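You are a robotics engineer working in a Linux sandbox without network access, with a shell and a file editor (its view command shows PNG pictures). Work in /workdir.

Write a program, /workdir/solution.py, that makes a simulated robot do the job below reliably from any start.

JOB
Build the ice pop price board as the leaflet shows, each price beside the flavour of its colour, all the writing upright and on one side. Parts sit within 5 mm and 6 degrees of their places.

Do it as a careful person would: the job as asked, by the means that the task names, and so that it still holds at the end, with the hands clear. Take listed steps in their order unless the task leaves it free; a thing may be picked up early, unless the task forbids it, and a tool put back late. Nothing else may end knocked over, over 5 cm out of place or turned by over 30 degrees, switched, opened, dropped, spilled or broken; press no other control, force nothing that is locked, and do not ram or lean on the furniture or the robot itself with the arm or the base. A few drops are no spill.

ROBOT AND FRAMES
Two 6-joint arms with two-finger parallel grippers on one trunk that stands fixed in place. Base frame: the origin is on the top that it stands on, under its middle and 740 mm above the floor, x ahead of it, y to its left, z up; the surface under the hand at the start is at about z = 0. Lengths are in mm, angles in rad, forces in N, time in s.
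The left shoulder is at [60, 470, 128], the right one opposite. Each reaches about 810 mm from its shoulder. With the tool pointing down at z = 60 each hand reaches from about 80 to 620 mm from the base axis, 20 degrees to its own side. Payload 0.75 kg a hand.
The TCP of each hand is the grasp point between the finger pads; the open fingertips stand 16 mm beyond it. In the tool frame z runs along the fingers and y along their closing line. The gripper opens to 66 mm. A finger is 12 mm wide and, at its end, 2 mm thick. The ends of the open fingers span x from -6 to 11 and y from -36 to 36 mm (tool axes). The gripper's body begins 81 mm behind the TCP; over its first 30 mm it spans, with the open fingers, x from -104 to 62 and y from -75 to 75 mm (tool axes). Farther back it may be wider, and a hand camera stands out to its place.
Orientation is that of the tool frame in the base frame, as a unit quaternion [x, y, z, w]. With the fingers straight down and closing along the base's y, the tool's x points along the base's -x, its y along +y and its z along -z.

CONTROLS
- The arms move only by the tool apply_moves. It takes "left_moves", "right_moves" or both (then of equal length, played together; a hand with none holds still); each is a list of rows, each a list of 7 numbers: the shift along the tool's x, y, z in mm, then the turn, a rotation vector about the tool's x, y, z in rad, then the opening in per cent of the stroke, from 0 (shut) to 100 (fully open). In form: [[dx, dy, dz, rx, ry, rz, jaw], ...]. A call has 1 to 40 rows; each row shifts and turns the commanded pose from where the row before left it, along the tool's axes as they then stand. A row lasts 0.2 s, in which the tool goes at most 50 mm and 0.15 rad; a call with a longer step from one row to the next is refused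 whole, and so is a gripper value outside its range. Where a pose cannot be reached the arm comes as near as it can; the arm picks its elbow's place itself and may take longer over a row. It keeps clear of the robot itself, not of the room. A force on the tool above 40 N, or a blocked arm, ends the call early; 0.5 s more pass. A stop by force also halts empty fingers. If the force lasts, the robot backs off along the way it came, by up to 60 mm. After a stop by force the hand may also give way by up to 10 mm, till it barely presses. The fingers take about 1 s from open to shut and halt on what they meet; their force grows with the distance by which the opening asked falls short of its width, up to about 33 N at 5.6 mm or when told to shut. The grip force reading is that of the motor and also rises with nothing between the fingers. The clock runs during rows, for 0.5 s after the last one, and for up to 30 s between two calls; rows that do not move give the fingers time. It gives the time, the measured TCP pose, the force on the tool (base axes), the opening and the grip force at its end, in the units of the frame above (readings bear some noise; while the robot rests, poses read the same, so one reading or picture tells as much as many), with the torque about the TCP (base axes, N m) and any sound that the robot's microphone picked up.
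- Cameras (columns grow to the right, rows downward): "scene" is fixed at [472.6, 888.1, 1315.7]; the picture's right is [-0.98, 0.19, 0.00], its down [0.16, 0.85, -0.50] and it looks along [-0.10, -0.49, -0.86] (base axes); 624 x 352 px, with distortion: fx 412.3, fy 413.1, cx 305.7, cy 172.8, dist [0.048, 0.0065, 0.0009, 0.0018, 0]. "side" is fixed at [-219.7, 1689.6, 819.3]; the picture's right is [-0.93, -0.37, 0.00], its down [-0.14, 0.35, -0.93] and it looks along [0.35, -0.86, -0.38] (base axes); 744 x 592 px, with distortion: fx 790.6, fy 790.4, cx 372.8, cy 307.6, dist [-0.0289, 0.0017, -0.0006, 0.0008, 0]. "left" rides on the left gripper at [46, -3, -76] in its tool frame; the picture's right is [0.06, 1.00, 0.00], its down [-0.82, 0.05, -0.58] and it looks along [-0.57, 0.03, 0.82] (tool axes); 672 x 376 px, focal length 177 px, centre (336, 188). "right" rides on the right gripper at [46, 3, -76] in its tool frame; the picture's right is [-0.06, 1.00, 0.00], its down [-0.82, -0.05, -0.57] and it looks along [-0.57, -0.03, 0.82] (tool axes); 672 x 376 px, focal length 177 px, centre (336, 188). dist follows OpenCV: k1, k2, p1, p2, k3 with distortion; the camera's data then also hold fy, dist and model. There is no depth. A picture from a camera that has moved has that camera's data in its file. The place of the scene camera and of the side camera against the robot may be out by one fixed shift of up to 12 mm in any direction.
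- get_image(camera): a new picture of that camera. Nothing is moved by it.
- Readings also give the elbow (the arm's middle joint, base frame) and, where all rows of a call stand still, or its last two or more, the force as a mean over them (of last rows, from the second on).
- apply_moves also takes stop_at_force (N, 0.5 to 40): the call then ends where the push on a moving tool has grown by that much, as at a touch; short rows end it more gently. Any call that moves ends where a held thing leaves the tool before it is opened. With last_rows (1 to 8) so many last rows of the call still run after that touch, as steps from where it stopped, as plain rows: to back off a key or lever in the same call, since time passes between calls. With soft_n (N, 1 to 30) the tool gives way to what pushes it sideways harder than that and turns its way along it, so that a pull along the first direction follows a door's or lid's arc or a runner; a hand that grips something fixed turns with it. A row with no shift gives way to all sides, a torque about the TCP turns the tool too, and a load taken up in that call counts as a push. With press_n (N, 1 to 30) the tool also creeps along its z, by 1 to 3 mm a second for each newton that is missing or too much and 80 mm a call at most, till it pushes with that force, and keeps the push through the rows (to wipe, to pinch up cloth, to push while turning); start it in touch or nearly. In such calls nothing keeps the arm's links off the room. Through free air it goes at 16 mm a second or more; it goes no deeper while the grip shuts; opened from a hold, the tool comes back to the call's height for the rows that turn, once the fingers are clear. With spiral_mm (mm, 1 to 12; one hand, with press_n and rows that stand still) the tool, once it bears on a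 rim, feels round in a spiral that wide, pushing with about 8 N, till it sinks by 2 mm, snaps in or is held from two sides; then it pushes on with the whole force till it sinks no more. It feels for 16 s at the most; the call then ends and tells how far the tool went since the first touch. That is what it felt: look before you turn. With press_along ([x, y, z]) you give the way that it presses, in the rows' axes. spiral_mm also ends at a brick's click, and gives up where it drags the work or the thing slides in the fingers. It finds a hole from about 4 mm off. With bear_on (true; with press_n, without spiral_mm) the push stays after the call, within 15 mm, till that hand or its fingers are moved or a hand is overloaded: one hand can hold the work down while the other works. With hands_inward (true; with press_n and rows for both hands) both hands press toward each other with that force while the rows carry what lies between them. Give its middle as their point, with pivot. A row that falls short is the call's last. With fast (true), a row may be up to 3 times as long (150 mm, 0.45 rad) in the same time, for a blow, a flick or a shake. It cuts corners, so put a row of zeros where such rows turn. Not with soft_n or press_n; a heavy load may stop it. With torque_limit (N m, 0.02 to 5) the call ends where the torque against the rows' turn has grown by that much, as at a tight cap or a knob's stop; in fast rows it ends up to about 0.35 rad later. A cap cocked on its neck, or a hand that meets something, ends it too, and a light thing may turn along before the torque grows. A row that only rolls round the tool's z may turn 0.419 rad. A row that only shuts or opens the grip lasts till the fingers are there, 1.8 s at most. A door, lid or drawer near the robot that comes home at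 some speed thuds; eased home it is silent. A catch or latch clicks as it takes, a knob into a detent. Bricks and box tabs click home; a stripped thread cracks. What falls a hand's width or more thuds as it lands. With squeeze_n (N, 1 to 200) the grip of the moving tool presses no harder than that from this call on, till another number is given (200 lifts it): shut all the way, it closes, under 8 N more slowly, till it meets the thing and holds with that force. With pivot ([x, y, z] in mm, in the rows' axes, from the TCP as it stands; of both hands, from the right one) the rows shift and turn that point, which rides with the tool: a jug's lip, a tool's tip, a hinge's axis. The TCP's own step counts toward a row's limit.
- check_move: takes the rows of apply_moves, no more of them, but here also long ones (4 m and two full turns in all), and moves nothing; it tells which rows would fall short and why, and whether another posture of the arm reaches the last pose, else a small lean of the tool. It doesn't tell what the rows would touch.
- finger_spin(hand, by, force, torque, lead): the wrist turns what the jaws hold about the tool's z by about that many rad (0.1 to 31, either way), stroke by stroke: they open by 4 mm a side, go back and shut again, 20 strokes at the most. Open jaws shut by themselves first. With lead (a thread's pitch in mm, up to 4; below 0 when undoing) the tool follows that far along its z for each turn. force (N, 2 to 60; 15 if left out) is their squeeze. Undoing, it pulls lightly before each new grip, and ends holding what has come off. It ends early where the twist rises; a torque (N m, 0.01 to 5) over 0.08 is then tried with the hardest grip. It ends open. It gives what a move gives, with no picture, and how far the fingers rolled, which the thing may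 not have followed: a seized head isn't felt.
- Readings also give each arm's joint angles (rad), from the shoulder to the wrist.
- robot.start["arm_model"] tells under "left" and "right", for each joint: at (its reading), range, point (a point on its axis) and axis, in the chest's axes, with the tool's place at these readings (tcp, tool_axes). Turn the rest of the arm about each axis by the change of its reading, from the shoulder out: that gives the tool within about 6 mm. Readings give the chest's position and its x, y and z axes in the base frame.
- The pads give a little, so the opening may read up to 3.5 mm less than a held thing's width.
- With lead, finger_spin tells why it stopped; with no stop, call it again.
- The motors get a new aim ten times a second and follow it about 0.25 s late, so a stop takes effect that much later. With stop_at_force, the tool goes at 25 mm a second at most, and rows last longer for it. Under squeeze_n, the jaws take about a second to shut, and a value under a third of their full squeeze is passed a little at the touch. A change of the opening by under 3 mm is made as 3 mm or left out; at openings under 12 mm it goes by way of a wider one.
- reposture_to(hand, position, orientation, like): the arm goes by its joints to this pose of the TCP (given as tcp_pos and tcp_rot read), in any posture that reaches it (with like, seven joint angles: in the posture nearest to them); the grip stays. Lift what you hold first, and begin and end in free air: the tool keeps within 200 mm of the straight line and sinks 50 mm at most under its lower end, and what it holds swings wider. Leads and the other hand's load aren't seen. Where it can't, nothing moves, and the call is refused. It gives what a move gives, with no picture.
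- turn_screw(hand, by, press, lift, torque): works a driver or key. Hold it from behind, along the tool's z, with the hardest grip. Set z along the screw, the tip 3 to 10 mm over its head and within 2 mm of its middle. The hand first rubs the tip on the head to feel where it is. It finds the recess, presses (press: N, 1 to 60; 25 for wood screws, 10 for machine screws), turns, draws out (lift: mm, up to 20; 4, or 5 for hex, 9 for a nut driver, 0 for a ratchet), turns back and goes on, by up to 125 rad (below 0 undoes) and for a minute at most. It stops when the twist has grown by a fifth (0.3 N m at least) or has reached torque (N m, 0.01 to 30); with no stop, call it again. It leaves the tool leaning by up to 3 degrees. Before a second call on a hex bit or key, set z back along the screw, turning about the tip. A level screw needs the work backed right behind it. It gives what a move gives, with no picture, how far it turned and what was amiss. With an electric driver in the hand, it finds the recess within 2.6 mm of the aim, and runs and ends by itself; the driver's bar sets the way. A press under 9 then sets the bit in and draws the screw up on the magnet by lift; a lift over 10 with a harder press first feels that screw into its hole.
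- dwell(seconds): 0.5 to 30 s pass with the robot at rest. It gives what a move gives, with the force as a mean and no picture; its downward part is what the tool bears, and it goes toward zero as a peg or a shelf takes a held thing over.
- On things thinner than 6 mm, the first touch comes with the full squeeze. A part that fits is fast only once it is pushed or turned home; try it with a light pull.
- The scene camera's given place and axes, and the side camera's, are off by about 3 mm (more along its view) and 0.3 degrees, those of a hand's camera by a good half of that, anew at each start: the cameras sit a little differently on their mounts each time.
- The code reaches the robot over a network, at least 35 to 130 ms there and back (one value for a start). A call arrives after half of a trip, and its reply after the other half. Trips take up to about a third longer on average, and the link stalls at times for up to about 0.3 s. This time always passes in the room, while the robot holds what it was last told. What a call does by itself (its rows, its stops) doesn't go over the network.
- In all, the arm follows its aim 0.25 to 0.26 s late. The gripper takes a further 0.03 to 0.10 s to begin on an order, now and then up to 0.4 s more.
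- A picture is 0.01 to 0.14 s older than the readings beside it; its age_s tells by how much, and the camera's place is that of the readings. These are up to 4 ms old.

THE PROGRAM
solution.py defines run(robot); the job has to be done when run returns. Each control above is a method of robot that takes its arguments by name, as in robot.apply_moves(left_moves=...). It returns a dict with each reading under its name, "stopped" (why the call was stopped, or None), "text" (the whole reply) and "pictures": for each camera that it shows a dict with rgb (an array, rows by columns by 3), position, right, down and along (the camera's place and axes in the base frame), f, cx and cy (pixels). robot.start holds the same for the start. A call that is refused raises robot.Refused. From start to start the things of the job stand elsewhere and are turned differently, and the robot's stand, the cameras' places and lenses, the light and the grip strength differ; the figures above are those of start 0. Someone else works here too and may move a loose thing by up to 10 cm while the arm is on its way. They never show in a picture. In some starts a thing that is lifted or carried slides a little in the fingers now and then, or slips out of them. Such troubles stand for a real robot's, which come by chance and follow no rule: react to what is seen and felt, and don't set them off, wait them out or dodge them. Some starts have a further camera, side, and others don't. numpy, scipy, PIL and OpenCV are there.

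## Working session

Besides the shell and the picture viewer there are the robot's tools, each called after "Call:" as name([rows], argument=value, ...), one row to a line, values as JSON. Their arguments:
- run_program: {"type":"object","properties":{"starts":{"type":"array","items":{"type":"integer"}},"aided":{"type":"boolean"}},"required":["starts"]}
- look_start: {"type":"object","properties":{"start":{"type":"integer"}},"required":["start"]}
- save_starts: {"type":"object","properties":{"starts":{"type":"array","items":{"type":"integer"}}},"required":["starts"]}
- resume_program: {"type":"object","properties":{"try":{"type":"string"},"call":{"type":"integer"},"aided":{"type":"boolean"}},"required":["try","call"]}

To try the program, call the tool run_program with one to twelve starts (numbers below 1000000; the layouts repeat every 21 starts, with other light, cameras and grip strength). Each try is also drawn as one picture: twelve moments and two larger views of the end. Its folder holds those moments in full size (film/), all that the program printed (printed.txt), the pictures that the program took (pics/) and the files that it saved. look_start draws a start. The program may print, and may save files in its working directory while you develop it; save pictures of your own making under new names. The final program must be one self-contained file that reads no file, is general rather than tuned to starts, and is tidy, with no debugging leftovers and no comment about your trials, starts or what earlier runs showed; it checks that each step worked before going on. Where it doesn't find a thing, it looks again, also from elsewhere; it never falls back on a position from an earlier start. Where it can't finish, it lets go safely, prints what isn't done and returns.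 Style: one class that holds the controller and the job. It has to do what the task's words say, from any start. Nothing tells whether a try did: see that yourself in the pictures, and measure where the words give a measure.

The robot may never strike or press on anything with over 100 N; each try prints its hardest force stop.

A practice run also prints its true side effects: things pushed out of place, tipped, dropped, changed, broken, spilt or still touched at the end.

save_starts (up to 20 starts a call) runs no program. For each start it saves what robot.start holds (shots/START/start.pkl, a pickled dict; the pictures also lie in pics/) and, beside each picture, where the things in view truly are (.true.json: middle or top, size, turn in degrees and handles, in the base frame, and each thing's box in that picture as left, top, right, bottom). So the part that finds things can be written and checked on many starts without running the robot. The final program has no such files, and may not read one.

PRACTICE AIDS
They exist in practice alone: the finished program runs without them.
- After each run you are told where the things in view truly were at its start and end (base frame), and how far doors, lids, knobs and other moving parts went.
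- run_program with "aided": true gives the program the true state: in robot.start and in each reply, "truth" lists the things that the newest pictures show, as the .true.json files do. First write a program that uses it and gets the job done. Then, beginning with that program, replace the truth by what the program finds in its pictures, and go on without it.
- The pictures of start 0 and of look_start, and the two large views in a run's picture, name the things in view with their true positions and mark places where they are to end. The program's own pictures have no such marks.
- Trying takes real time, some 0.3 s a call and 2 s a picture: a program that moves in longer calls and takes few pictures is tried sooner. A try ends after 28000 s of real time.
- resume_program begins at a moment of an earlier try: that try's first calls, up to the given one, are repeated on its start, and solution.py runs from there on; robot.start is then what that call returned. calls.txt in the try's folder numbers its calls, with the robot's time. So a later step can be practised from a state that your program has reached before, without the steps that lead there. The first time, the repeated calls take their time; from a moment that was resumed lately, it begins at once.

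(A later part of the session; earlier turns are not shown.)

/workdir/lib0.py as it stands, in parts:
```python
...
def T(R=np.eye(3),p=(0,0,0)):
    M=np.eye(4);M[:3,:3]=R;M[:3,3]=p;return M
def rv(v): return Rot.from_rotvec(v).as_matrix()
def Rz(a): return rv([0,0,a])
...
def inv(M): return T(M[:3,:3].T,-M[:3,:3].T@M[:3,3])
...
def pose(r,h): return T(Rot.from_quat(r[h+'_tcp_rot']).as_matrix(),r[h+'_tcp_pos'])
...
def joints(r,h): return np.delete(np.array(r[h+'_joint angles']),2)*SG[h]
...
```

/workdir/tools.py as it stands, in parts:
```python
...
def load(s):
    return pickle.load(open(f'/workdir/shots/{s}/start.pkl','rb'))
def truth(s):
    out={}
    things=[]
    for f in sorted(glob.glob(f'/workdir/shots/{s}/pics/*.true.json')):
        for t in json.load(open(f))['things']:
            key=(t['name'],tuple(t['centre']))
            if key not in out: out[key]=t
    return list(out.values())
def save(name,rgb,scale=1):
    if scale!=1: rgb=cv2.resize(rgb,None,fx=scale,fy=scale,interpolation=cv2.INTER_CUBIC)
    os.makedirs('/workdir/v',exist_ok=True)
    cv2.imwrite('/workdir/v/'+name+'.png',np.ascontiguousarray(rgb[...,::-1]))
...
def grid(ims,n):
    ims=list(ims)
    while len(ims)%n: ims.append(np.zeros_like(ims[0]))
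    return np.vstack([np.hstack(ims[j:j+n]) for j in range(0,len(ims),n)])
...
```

View /workdir/v/a.png

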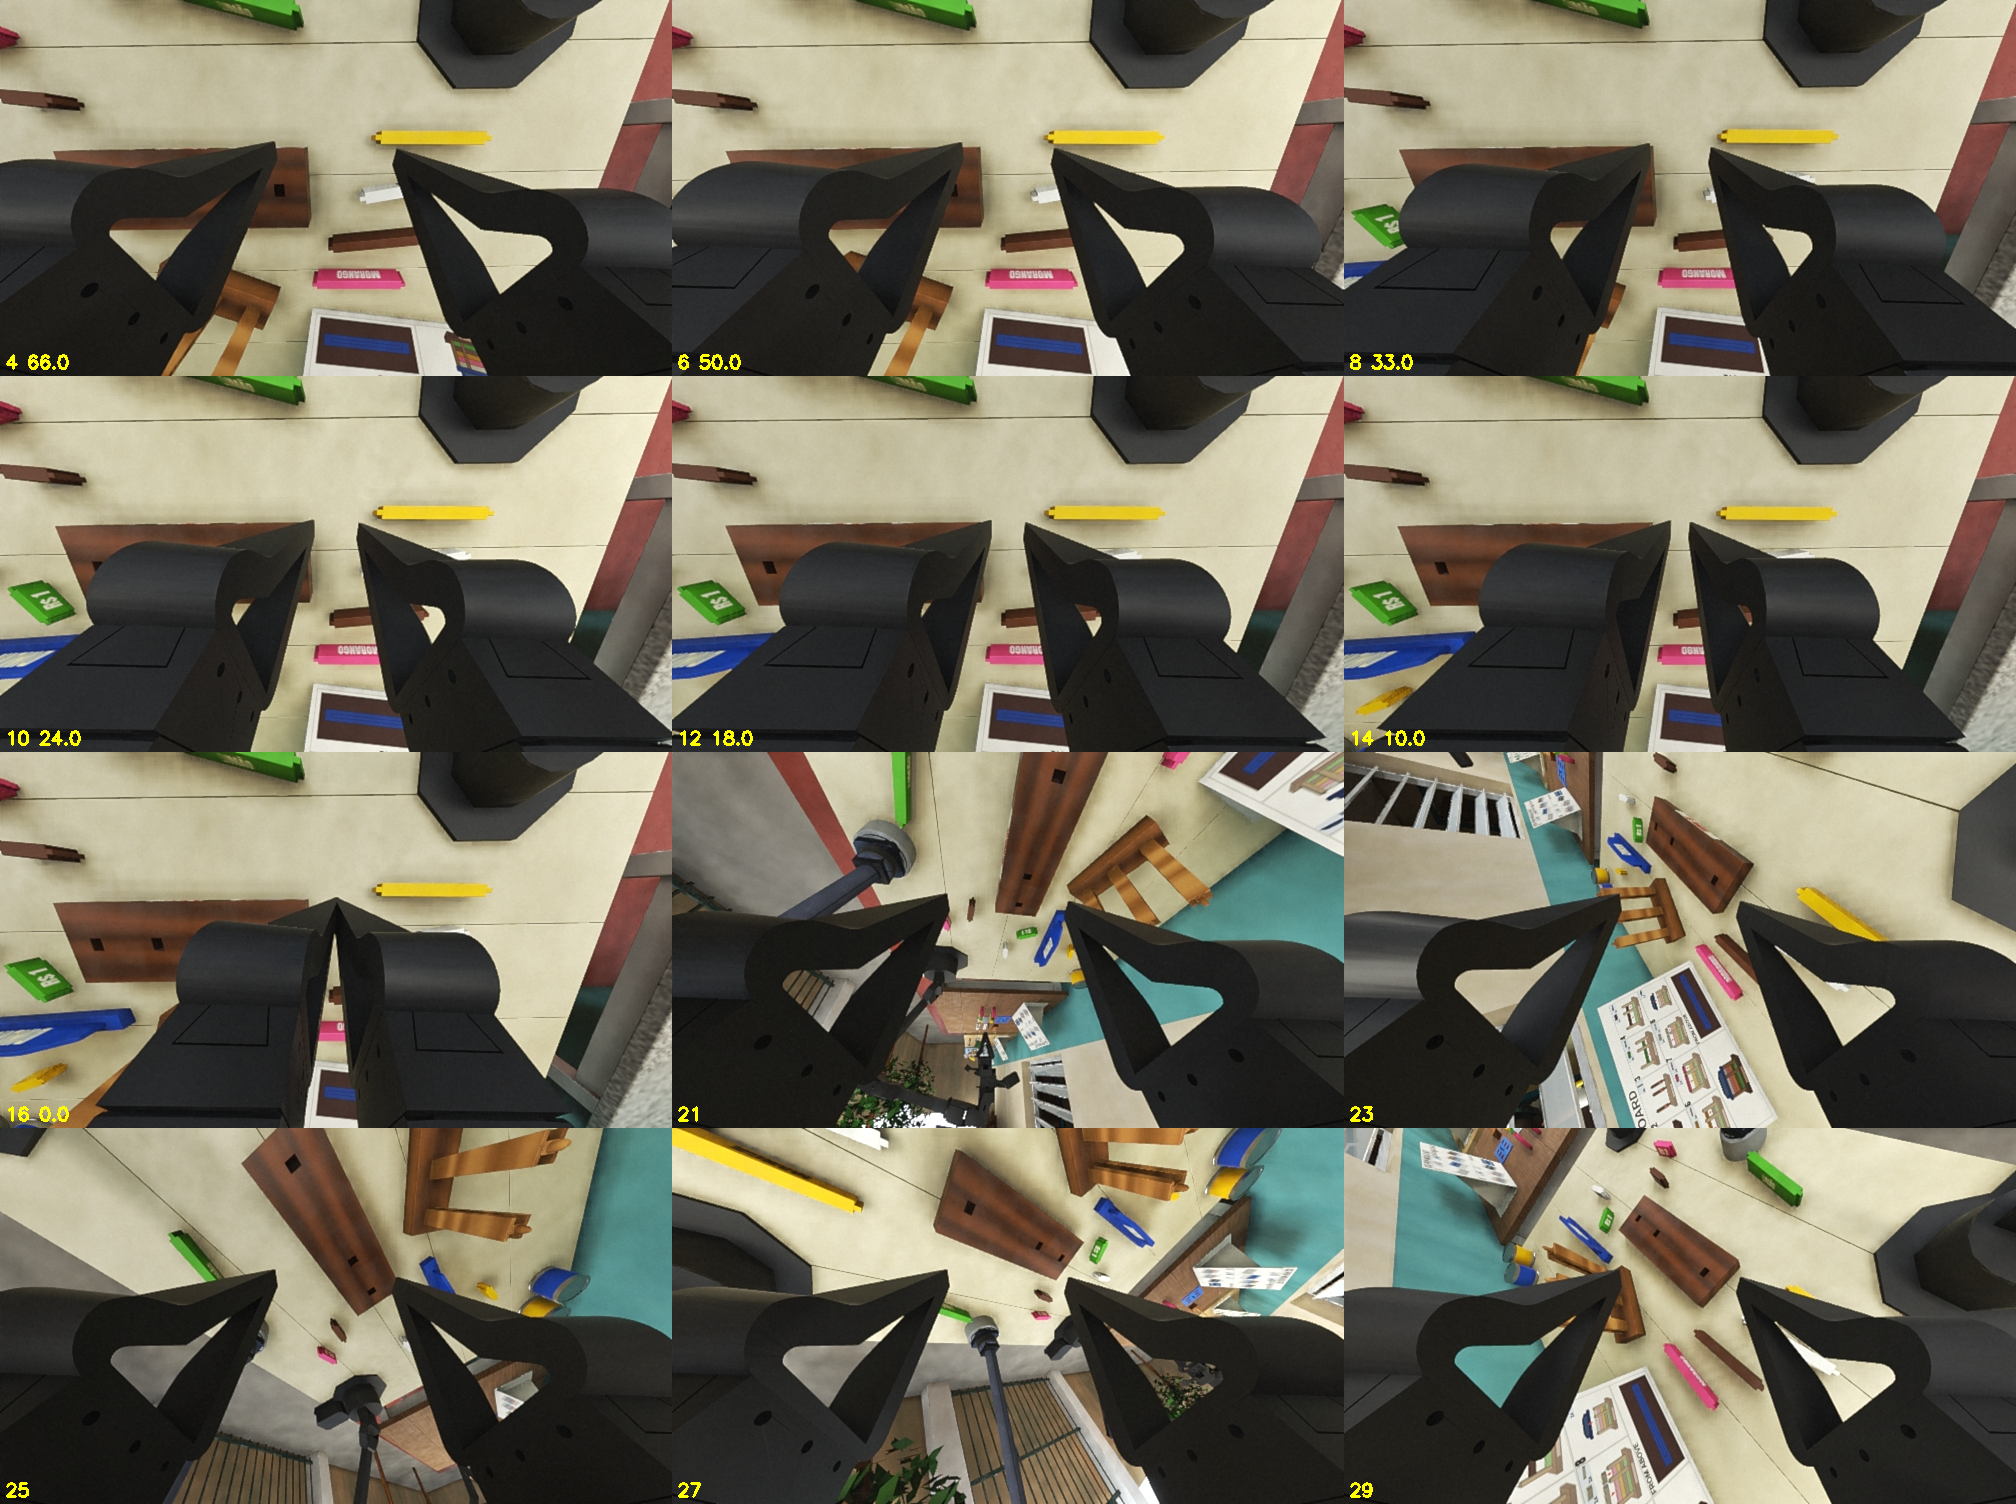

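```bash
cd /workdir; cat > vis0.py <<'E'
from lib0 import *
import cv2
from scipy.spatial import ConvexHull
def solid(pts):
    pts=np.array(pts,float);eq=ConvexHull(pts).equations
    planes=eq[np.unique(eq.round(5)+0.,axis=0,return_index=True)[1]]
    on=np.abs(pts@planes[:,:3].T+planes[:,3])<1e-4
    edges=[(pts[i],pts[j]) for i in range(len(pts)) for j in range(i) if (on[i]&on[j]).sum()>1]
    return planes,np.array(edges)
def box(x,y,z): return solid([(a,b,c) for a in x for b in y for c in z])
def pm(a): return (-a,a)
D0=dict(h1=-133.,h2=45.,h3=133.,hx=7.,hy=10.,sl=75.,tl=30.,tw=3.5,ph=164.,gw=4.5,gd=8.,bh=22.,pw=6.,pl=130.,p2=56.,p3=70.,tx=6.5,ty=9.5,fl=5.,fw=7.)
def models(D):
    d=type('D',(),D);m={}
    rim=[]
    for x in(d.h1,d.h2,d.h3):
        c=[(x+a*d.hx,b*d.hy,40) for a,b in((1,1),(1,-1),(-1,-1),(-1,1))];rim+=[(c[i],c[i-1]) for i in range(4)]
    m['foot']=([box(pm(170),pm(60),(0,40))],np.array(rim))
    m['block']=([box(pm(100),pm(35),(0,37))],None)
    for n,l,t in(('slat',d.sl,82),('tile',d.tl,37)): m[n]=([box(pm(l),pm(9),(0,32)),box(pm(t),pm(d.tw),(0,32))],None)
    fl=[solid([(x,s*y,z) for x in pm(13) for y,z in((12,0),(12,d.ph),(d.fw,d.ph),(d.gw,d.ph-d.fl),(d.gw,0))]) for s in(1,-1)]
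    m['post']=(fl+[box(pm(13-d.gd),pm(8),(0,d.ph)),box(pm(d.tx),pm(d.ty),(-30,0))],None)
    m['head']=([box(pm(150),pm(15),(0,d.bh)),solid([(s*x,y,z) for s in(1,-1) for y in pm(d.pw) for x,z in((d.pl,1),(d.pl,d.p2),(d.p3,78))])],None)
    return m
def kind(n): return 'foot' if 'foot' in n else 'block' if 'block' in n else 'post' if 'post' in n else 'head' if 'head' in n else 'slat' if 'slat' in n else 'tile' if 'tile' in n else None
def truth_objs(tr):
    out=[]
    for t in tr:
        k=kind(t['name'])
        if k: out.append(dict(name=t['name'],kind=k,T=T(Rz(np.radians(t['yaw'])),[*t['centre'][:2],t['foot_top_z'][0]+(30 if k=='post' else 0)])))
    return out
def campose(p):
    R=np.array([p['right'],p['down'],p['along']]).T;u,_,v=np.linalg.svd(R);return T(u@v,p['position'])
def xf(M,X): return X@M[:3,:3].T+M[:3,3]
K=(177.4,336.,188.)
def proj(Xc): return Xc[...,:2]/Xc[...,2:]*K[0]+np.array(K[1:])-0.5
def rays(uv): return np.concatenate([(uv+0.5-np.array(K[1:]))/K[0],np.ones(uv.shape[:-1]+(1,))],-1)
def cast(C,objs,M,uv):
    r=rays(uv);best=np.full(len(r),1e9);who=np.full(len(r),-1);nor=np.zeros((len(r),3))
    for i,o in enumerate(objs):
        A=inv(o['T'])@C;d=r@A[:3,:3].T
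        for pl,_ in M[o['kind']][0]:
            den=d@pl[:,:3].T;num=-(pl[:,:3]@A[:3,3]+pl[:,3]);t=num/np.where(np.abs(den)<1e-9,1e-9,den)
            te=np.where(den<0,t,-1e9);k=te.argmax(1);te=te.max(1);tx=np.where(den>=0,t,1e9).min(1)
            hit=(te<tx)&(te>1)&(te<best);best[hit]=te[hit];who[hit]=i;nor[hit]=pl[k[hit],:3]
    return best,who,nor
def alledges(m): return np.concatenate([e for _,e in m[0]]+([m[1]] if m[1] is not None else []))
def samples(C,objs,M,mask,step=4):
    O=[];EI=[];S=[];X=[];U=[];MK=[]
    for i,o in enumerate(objs):
        E=alledges(M[o['kind']]);nm=0 if M[o['kind']][1] is None else len(M[o['kind']][1]);Ec=xf(inv(C)@o['T'],E)
        for e,(a,b) in enumerate(Ec):
            if max(a[2],b[2])<15:continue
            n=int(np.clip(np.linalg.norm(b-a)*K[0]/max(40,min(a[2],b[2]))/step,1,80));s=(np.arange(n)+.5)/n
            O+=[i]*n;EI+=[e]*n;S+=list(s);X+=list(a+s[:,None]*(b-a));U+=[(b-a)/np.linalg.norm(b-a)]*n;MK+=[e>=len(E)-nm]*n
    O,EI,S,X,U,MK=map(np.array,(O,EI,S,X,U,MK));k=X[:,2]>15;O,EI,S,X,U,MK=[a[k] for a in(O,EI,S,X,U,MK)]
    uv=proj(X);k=(uv[:,0]>4)&(uv[:,0]<667)&(uv[:,1]>4)&(uv[:,1]<371);O,EI,S,X,U,MK,uv=[a[k] for a in(O,EI,S,X,U,MK,uv)]
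    t=proj(X+U*.1)-uv;t/=np.linalg.norm(t,axis=1,keepdims=True)+1e-12;n=t[:,::-1]*[1,-1]
    c=[cast(C,objs,M,uv+n*d) for d in(-2,-.05,.05,2)]
    near=np.minimum(c[1][0],c[2][0]);same=lambda a,b:(a[1]==b[1])&((a[2]*b[2]).sum(1)+(a[1]<0)>.98)&(np.abs(a[0]-b[0])<.2*np.minimum(a[0],b[0]))
    k=(np.abs(near-X[:,2])<.7)&(~same(c[1],c[2])|MK)&same(c[0],c[1])&same(c[2],c[3])&(mask[uv[:,1].astype(int),uv[:,0].astype(int)]==0)
    return dict(o=O[k],e=EI[k],s=S[k],X=X[k],uv=uv[k],n=n[k],a=c[1][1][k],b=c[2][1][k],mk=MK[k])
def profiles(img,uv,n,R):
    d=np.arange(-R,R+.01,.5);t=n[:,::-1]*[1,-1];acc=0
    for s in(-1,0,1):
        P=(uv[:,None]+d[None,:,None]*n[:,None]+s*t[:,None]).astype(np.float32);acc=acc+cv2.remap(img,P[...,0],P[...,1],cv2.INTER_CUBIC,borderMode=cv2.BORDER_REPLICATE)
    return d,acc/3
def darkmask(rgb):
    f=rgb.astype(int);m=((f.max(2)<125)&(f.max(2)-f.min(2)<10+.15*f.max(2))).astype(np.uint8);m[:135]=0
    return cv2.dilate(cv2.morphologyEx(m,cv2.MORPH_OPEN,np.ones((3,3))),np.ones((11,11)))
def twist(x): return T(rv(x[3:]),x[:3])
def jac(X,n):
    g=np.concatenate([n*K[0]/X[:,2:],-(n*X[:,:2]).sum(1,keepdims=True)*K[0]/X[:,2:]**2],1)
    return np.concatenate([g,np.cross(X,g)],1)
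def peaks(img,s,R):
    d,P=profiles(img,s['uv'],s['n'],R+1);g=np.linalg.norm(P[:,2:]-P[:,:-2],axis=2);d=d[1:-1]
    return d,g
def refine(d,g,at,w=1.5):
    ism=np.zeros_like(g,bool);ism[:,1:-1]=(g[:,1:-1]>=g[:,:-2])&(g[:,1:-1]>g[:,2:])
    sc=ism*np.minimum(g,60)*np.exp(-.5*((d-at[:,None])/w)**2);k=np.clip(sc.argmax(1),1,len(d)-2);i=np.arange(len(g))
    a,b,c=g[i,k-1],g[i,k],g[i,k+1];off=.25*(a-c)/np.minimum(a-2*b+c,-1e-6)
    return d[k]+np.clip(off,-.5,.5),np.where(sc.max(1)>1e-3,b,0)
def fitcam(C,objs,M,rgb,search=True,rng=np.random.default_rng(0)):
    img=rgb.astype(np.float32);mask=darkmask(rgb);C=C.copy()
    for it,R in enumerate(([28,10] if search else [])+[5,3,3]):
        s=samples(C,objs,M,mask);J=jac(s['X'],s['n']);d,g=peaks(img,s,R);x=np.zeros(6)
        if R>=10:
            sc=np.minimum(g,40)/40;sd=np.r_[[6]*3,[.05]*3]*R/28
            for w in np.array([3,2,1.5,1,.7])*max(1,R/20):
                H=x+rng.normal(size=(1500,6))*sd;H[0]=x;S=cv2.GaussianBlur(sc,(0,1),w*2,sigmaY=0) if 0 else cv2.sepFilter2D(sc,-1,cv2.getGaussianKernel(int(12*w)|1,2*w),np.ones(1))
                idx=np.clip(np.rint((H@J.T+R)*2+1).astype(int),0,len(d)-1);v=S[np.arange(len(J)),idx].sum(1);top=H[np.argsort(-v)[:12]];x=top[0];sd=sd*.55
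        for w in(2,1.5,1,1):
            m,st=refine(d,g,J@x,w);wt=np.clip((st-4)/12,0,1)/(1+((m-J@x)/(.5*w))**2)**2
            A=J.T@(J*wt[:,None])+np.diag(1/np.r_[[10]*3,[.05]*3]**2);x=np.linalg.solve(A,J.T@(wt*m))
        C=C@inv(twist(x))
    s['res']=m-J@x;s['wt']=wt;s['st']=st;s['meas']=s['uv']+m[:,None]*s['n']
    return C,s
def overlay(rgb,s,k=2):
    im=cv2.resize(rgb,None,fx=k,fy=k,interpolation=cv2.INTER_CUBIC)
    for u,w in zip(s['uv'],s.get('wt',np.ones(len(s['uv'])))): cv2.circle(im,tuple(np.rint(((u+.5)*k-.5)*16).astype(int)),12,(0,255,255) if w>.3 else (255,0,0),-1,cv2.LINE_AA,4)
    return im
E
cat > a2.py <<'E'
from tools import *
from vis0 import *
import sys
M=models(D0)
out=[]
for run,st in(('002_start0',0),('003_start1',1),('003_start4',4),('003_start18',18)):
    L=pickle.load(open(f'runs/{run}/log.pkl','rb'));objs=truth_objs(truth(st));last={}
    for i,d in enumerate(L):
        if not d['kind'].startswith('img'): last=d;continue
        c,p=list(d['pictures'].items())[0]
        if c not in('left','right') or 'jaw' in d['kind']:continue
        C0=campose(p);C,s=fitcam(C0,objs,M,p['rgb'])
        H0=pose(last,c);H=C@inv(C0)@H0
        out.append(dict(run=run,i=i,hand=c,kind=d['kind'],C0=C0,C=C,H0=H0,q=joints(last,c),s=s,st=st,cmd=last['cmd'][c]))
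        if 'step' not in d['kind'] and st<2:print(run,i,c,len(s['wt']),'inl %.2f'%(s['wt']>.3).mean(),'rms %.2f'%np.sqrt(np.average(s['res']**2,weights=s['wt'])),np.round(H[:3,3]-H0[:3,3],1),np.round(np.degrees(Rot.from_matrix(H[:3,:3]@H0[:3,:3].T).as_rotvec()),1))
pickle.dump(out,open('fits.pkl','wb'))
E
time python3 a2.py
```

```text
002_start0 3 right 437 inl 0.69 rms 0.22 [-8.  -5.4  3.3] [0.9 2.3 0.5]
002_start0 5 left 721 inl 0.61 rms 0.29 [-2.2 -2.7  6.2] [ 1.3 -1.3 -3.4]
002_start0 7 left 565 inl 0.69 rms 0.21 [-4.2 -3.7  8.7] [ 2.3 -0.9 -3.3]
002_start0 9 left 698 inl 0.68 rms 0.22 [-0.6 -3.1  6.5] [ 1.1 -1.8 -3. ]
002_start0 11 left 916 inl 0.63 rms 0.25 [-1.4 -3.   5.4] [ 0.8 -1.9 -3.1]
002_start0 13 left 583 inl 0.66 rms 0.23 [-1.3 -0.4  4.5] [ 0.2 -3.1 -2.5]
002_start0 15 left 554 inl 0.68 rms 0.23 [-1.1 -0.   4.4] [ 0.4 -3.2 -2.6]
002_start0 17 left 968 inl 0.62 rms 0.26 [-2.3 -4.8  7. ] [ 1.2 -0.9 -3.6]
002_start0 19 left 830 inl 0.64 rms 0.25 [-2.2 -5.6  7. ] [ 1.1 -0.5 -3.7]
002_start0 21 left 864 inl 0.49 rms 0.30 [-0.4 -4.1  4.8] [-0.6 -0.8 -3.5]
002_start0 23 left 917 inl 0.52 rms 0.28 [-1.4 -4.4  2.5] [-0.8 -1.2 -3.9]
002_start0 25 left 672 inl 0.58 rms 0.25 [-1.5 -6.1  3. ] [-0.2 -0.9 -3.6]
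002_start0 27 left 567 inl 0.65 rms 0.21 [-1.2 -3.9  4.1] [-0.2 -0.9 -4.3]
002_start0 29 left 516 inl 0.55 rms 0.28 [-4.  -4.3  6.1] [ 1.  -0.6 -3.9]
002_start0 32 right 757 inl 0.61 rms 0.26 [-0.5 -7.5  2.5] [ 0.9  2.2 -0.1]
002_start0 34 right 653 inl 0.53 rms 0.29 [ 1.1 -4.7  3.3] [2.  1.3 0.1]
002_start0 36 right 546 inl 0.59 rms 0.26 [-4.  -5.8  2.6] [0.7 2.7 0. ]
002_start0 38 right 288 inl 0.49 rms 0.25 [-6.4 -1.7  6.5] [ 0.3  2.6 -0.9]
003_start1 21 left 480 inl 0.67 rms 0.25 [ 2.9 -0.5  1.9] [ 0.9 -1.3 -3.4]
003_start1 23 left 577 inl 0.63 rms 0.27 [ 2.3 -1.   3. ] [ 1.9 -2.1 -2.8]
003_start1 25 left 548 inl 0.76 rms 0.20 [-0.2  0.7  2.4] [ 1.1 -0.6 -3.7]
003_start1 27 left 725 inl 0.68 rms 0.24 [-2.1  3.3 -0.3] [ 0.7 -1.8 -3.6]
003_start1 29 left 575 inl 0.68 rms 0.26 [-0.4  2.2 -1.6] [-0.3 -2.7 -3. ]
003_start1 31 left 642 inl 0.63 rms 0.25 [-1.2  2.4 -1.7] [ 1.  -2.4 -3.1]
003_start1 33 left 668 inl 0.64 rms 0.26 [3.4 1.2 1.3] [ 1.6 -2.  -3.1]
003_start1 35 left 698 inl 0.72 rms 0.23 [-2.6  1.7 -0.5] [ 0.  -1.8 -3.4]
003_start1 37 left 613 inl 0.67 rms 0.23 [1.5 2.2 0.6] [ 0.2 -1.1 -3.8]
003_start1 39 left 515 inl 0.66 rms 0.24 [ 0.5  1.6 -1.4] [ 1.7 -2.5 -3.2]
003_start1 41 left 673 inl 0.56 rms 0.28 [ 0.4  1.9 -0.9] [ 1.3 -2.7 -3.1]
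003_start1 43 left 635 inl 0.68 rms 0.23 [ 3.  -0.2  2.7] [ 0.7 -1.6 -3.4]
003_start1 45 left 649 inl 0.68 rms 0.25 [ 0.9  2.  -0.8] [-0.3 -2.3 -3.4]
003_start1 47 left 611 inl 0.59 rms 0.28 [ 4.7 -0.9  3.5] [ 1.9 -1.3 -3.2]
003_start1 49 left 805 inl 0.59 rms 0.25 [ 3.1 -1.7  5.2] [ 1.9 -1.5 -3.2]
003_start1 51 left 650 inl 0.68 rms 0.24 [ 2.8 -1.1  1.4] [ 1.3 -1.8 -3.1]
003_start1 53 left 747 inl 0.70 rms 0.22 [2.8 0.2 2.6] [ 0.7 -0.1 -3.7]
003_start1 55 left 829 inl 0.66 rms 0.24 [ 1.3 -0.9  1. ] [ 0.1 -2.  -3.4]
003_start1 57 left 713 inl 0.66 rms 0.26 [-2.9  3.4 -1. ] [ 0.7 -2.3 -3.5]
003_start1 59 left 870 inl 0.71 rms 0.23 [-1.5 -0.2  0.2] [ 0.2 -1.4 -3.3]
003_start1 61 left 862 inl 0.64 rms 0.26 [-1.2  0.4  1.4] [ 1.1 -2.  -3.5]
003_start1 64 left 614 inl 0.63 rms 0.26 [-0.5  1.9 -1.4] [ 1.9 -2.  -3.1]
003_start1 185 right 814 inl 0.75 rms 0.22 [-9.2  0.   6.2] [ 1.9  4.3 -1.1]
003_start1 187 right 702 inl 0.75 rms 0.21 [-8.7  0.8 12.5] [ 3.3  3.8 -0.2]
003_start1 189 right 694 inl 0.70 rms 0.22 [ 5.9 -4.1 21.6] [ 4.5 -1.1 -1.6]
003_start1 192 right 488 inl 0.74 rms 0.22 [ 5.5 -6.2 14.6] [ 5.  -0.1 -1.5]
003_start1 194 right 664 inl 0.79 rms 0.20 [-8.3 -2.6 15.5] [ 3.8  2.7 -0.1]
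003_start1 196 right 582 inl 0.76 rms 0.22 [-6.5 -9.9  2.2] [ 0.9  4.3 -0.1]
003_start1 198 right 710 inl 0.64 rms 0.24 [-0.7 -4.8 12.7] [ 4.8  0.4 -1.6]
003_start1 200 right 586 inl 0.66 rms 0.23 [-4.  -5.9 16. ] [4.5 1.3 0.2]
003_start1 202 right 654 inl 0.76 rms 0.23 [ 2.9 -2.6 15.7] [ 4.2  2.5 -1.4]
003_start1 204 right 705 inl 0.72 rms 0.23 [-6.4 -4.9 10.9] [ 4.3  2.  -0.4]
003_start1 206 right 820 inl 0.73 rms 0.23 [-7.   3.  12.2] [ 3.5  3.5 -0.7]
003_start1 208 right 665 inl 0.70 rms 0.23 [ 9.1 -5.7 21.4] [ 4.5 -0.5 -2.3]
003_start1 210 right 466 inl 0.77 rms 0.22 [ 1.5 -7.8 14.8] [ 4.8 -1.  -2.6]
003_start1 212 right 537 inl 0.82 rms 0.20 [-0.7 -4.2 11.3] [ 3.7  2.9 -0.6]
003_start1 214 right 807 inl 0.67 rms 0.23 [-11.9  -3.6   7. ] [ 3.9  2.2 -0.5]
003_start1 216 right 783 inl 0.77 rms 0.21 [-4.9 -2.1 12.8] [ 3.2  3.3 -1.3]
003_start1 218 right 736 inl 0.75 rms 0.21 [-5.5 -6.6  5.3] [ 2.8  3.6 -0.6]
003_start1 220 right 449 inl 0.74 rms 0.23 [ 0.5 -4.7 19.7] [ 4.3 -1.5 -1. ]
003_start1 222 right 503 inl 0.79 rms 0.21 [-3.3 -5.   7.2] [ 2.5  4.  -0.2]
003_start1 224 right 472 inl 0.73 rms 0.21 [-1.  -7.2 14.7] [ 5.  -0.1 -1.7]
003_start1 226 right 786 inl 0.77 rms 0.22 [-1.  -1.4 13.2] [ 3.2  3.8 -0.4]
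003_start1 229 right 445 inl 0.73 rms 0.23 [-2.5 -3.1 18. ] [ 4.  -2.1 -1. ]
real	2m21.746s
user	3m30.007s
sys	0m0.728s
```

```bash
cd /workdir; cat > a3.py <<'E'
from tools import *
from vis0 import *
import scipy.sparse as sp
F=pickle.load(open('fits.pkl','rb'));F=[f for k,f in enumerate(F) if 'step' not in f['kind'] or f['run']=='003_start1' or k%3==0]
Ls={r:pickle.load(open(f'runs/{r}/log.pkl','rb')) for r in {f['run'] for f in F}}
OB={st:truth_objs(truth(st)) for st in(0,1,4,18)}
blk={4:0,18:0}
D=dict(D0);D.update(gd=7.5);keys=list(D)
for f in F: f['rgb']=Ls[f['run']][f['i']]['pictures'][f['hand']]['rgb'];f['mask']=darkmask(f['rgb'])
del Ls
for it in range(5):
    M=models(D);E={k:alledges(m) for k,m in M.items()};dE={k:[] for k in M}
    for key in keys:
        M2=models({**D,key:D[key]+.01})
        for k in M:dE[k].append((alledges(M2[k])-E[k])/.01)
    dE={k:np.array(v) for k,v in dE.items()}
    off={};n=len(keys)+1
    for st in OB:
        for i in range(len(OB[st])):off[st,i]=n;n+=6
    N=n+6*len(F);A=np.zeros((N,N));b=np.zeros(N);tot=[]
    for fi,f in enumerate(F):
        objs=OB[f['st']];s=samples(f['C'],objs,M,f['mask']);d,g=peaks(f['rgb'].astype(np.float32),s,4);w=[2,1.5,1,1,1][it];m,st=refine(d,g,np.zeros(len(g)),w)
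        wt=np.clip((st-4)/12,0,1)/(1+(m/(.6*w))**2)**2;J=jac(s['X'],s['n']);cols=list(range(len(keys)+1));B=np.zeros((len(m),len(keys)+1+6*len(objs)+6))
        for i,o in enumerate(objs):
            k=s['o']==i;A_=inv(f['C'])@o['T'];g3=J[k,:3]@A_[:3,:3];Xl=xf(inv(A_),s['X'][k]);de=dE[o['kind']][:,s['e'][k]];dX=de[:,:,0]+s['s'][k][:,None]*(de[:,:,1]-de[:,:,0])
            B[k,:len(keys)]=np.einsum('knj,nj->nk',dX,g3);c=len(keys)+1+6*i;B[k,c:c+3]=g3;B[k,c+3:c+6]=np.cross(Xl,g3);cols+=list(range(off[f['st'],i],off[f['st'],i]+6))
        _,P=profiles(f['rgb'].astype(np.float32),s['meas'] if 0 else s['uv'],s['n'],2);lum=P.mean(2);pol=(lum[:,-1]-lum[:,0])/(lum[:,-1]+lum[:,0]+1)
        B[:,len(keys)]=pol;m2=m-globals().get('bias',0)*pol
        B[:,-6:]=J;cols+=list(range(n+6*fi,n+6*fi+6));A[np.ix_(cols,cols)]+=B.T@(B*wt[:,None])/.3**2;b[cols]+=B.T@(wt*m2)/.3**2;tot.append((np.average(m2**2,weights=wt),(wt>.3).mean()))
        s['wt']=wt;f['s']=s
    pr=np.r_[[1.]*len(keys),1,np.concatenate([[.3,.3,.3 if o['kind'] in('post','block') else 1e-3,.005 if o['kind']=='post' else 1e-6,.005 if o['kind']=='post' else 1e-6,.005] if o['kind']!='foot' else [1e-3]*3+[1e-6]*3 for st in OB for o in OB[st]]),np.tile([3,3,3,.02,.02,.02],len(F))]
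    x=np.linalg.solve(A+np.diag(1/pr**2),b)
    for k,key in enumerate(keys):D[key]+=x[k]
    bias=globals().get('bias',0)+x[len(keys)]
    for (st,i),c in off.items():OB[st][i]['T']=OB[st][i]['T']@twist(x[c:c+6])
    for fi,f in enumerate(F):f['C']=f['C']@inv(twist(x[n+6*fi:n+6*fi+6]))
    print(it,np.sqrt(np.mean(tot,0)[0]),np.mean(tot,0)[1],'bias',bias,{k:round(float(v),2) for k,v in D.items()})
for o in OB[0][:5]+OB[1][:5]: print(o['name'],o['T'][:3,3].round(2),np.degrees(Rot.from_matrix(o['T'][:3,:3]).as_euler('xyz')).round(2))
save('a',grid([overlay(f['rgb'],f['s'],1.5) for f in [F[k] for k in(4,5,8,10,14,15)]],2))
pickle.dump((F,OB,D),open('fits2.pkl','wb'))
E
time python3 a3.py
```

```text
0 0.40758907502462044 0.8546094077185754 bias -0.32058552521822475 {'h1': -131.79, 'h2': 45.16, 'h3': 132.32, 'hx': 7.36, 'hy': 9.87, 'sl': 74.58, 'tl': 29.29, 'tw': 3.36, 'ph': 163.45, 'gw': 4.41, 'gd': 7.72, 'bh': 21.78, 'pw': 4.78, 'pl': 129.88, 'p2': 55.27, 'p3': 69.93, 'tx': 6.5, 'ty': 9.5, 'fl': 4.68, 'fw': 7.45}
1 0.2802359029738921 0.8733459742042038 bias -0.3166031449996568 {'h1': -131.17, 'h2': 45.21, 'h3': 131.83, 'hx': 7.57, 'hy': 9.83, 'sl': 74.27, 'tl': 28.94, 'tw': 3.32, 'ph': 163.03, 'gw': 4.4, 'gd': 7.83, 'bh': 21.7, 'pw': 4.21, 'pl': 129.61, 'p2': 54.86, 'p3': 69.76, 'tx': 6.5, 'ty': 9.5, 'fl': 4.52, 'fw': 7.54}
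2 0.21733940960998901 0.833917177225014 bias -0.27558237224297943 {'h1': -130.99, 'h2': 45.23, 'h3': 131.57, 'hx': 7.65, 'hy': 9.82, 'sl': 74.12, 'tl': 28.83, 'tw': 3.31, 'ph': 162.74, 'gw': 4.39, 'gd': 7.91, 'bh': 21.63, 'pw': 4.01, 'pl': 129.41, 'p2': 54.64, 'p3': 69.63, 'tx': 6.5, 'ty': 9.5, 'fl': 4.47, 'fw': 7.5}
3 0.20984730415836814 0.8427256265339176 bias -0.27411219439757134 {'h1': -130.93, 'h2': 45.24, 'h3': 131.44, 'hx': 7.67, 'hy': 9.82, 'sl': 74.04, 'tl': 28.79, 'tw': 3.3, 'ph': 162.52, 'gw': 4.39, 'gd': 7.93, 'bh': 21.58, 'pw': 3.93, 'pl': 129.14, 'p2': 54.48, 'p3': 69.59, 'tx': 6.5, 'ty': 9.5, 'fl': 4.49, 'fw': 7.45}
4 0.20664437167545016 0.8464789539893657 bias -0.2733757179844022 {'h1': -130.91, 'h2': 45.24, 'h3': 131.4, 'hx': 7.67, 'hy': 9.81, 'sl': 73.98, 'tl': 28.77, 'tw': 3.3, 'ph': 162.38, 'gw': 4.39, 'gd': 7.94, 'bh': 21.53, 'pw': 3.9, 'pl': 128.88, 'p2': 54.4, 'p3': 69.63, 'tx': 6.5, 'ty': 9.5, 'fl': 4.56, 'fw': 7.42}
price board foot [321.  64.   0.] [  0.   0. -90.]
grooved post [485.56 122.17  37.08] [ -0.13   0.11 -81.23]
grooved post [496.07  52.77  36.77] [ -0.19   0.19 -81.7 ]
grooved post [506.85 -16.86  36.94] [-6.00e-02 -8.00e-02 -8.15e+01]
coconut slat [333.66 334.99  -0.  ] [  0.     0.   -83.33]
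price board foot [300.  42.   0.] [  0.   0. -90.]
grooved post [526.36 103.05  36.13] [-4.3000e-01  1.0000e-02 -1.1488e+02]
grooved post [496.62  39.57  36.5 ] [  -0.31   -0.   -115.63]
grooved post [466.92 -23.58  36.39] [  -0.14    0.12 -115.54]
coconut slat [304.54 372.71  -0.  ] [  0.     0.   -80.42]
real	1m29.765s
user	2m50.995s
sys	0m0.773s
```

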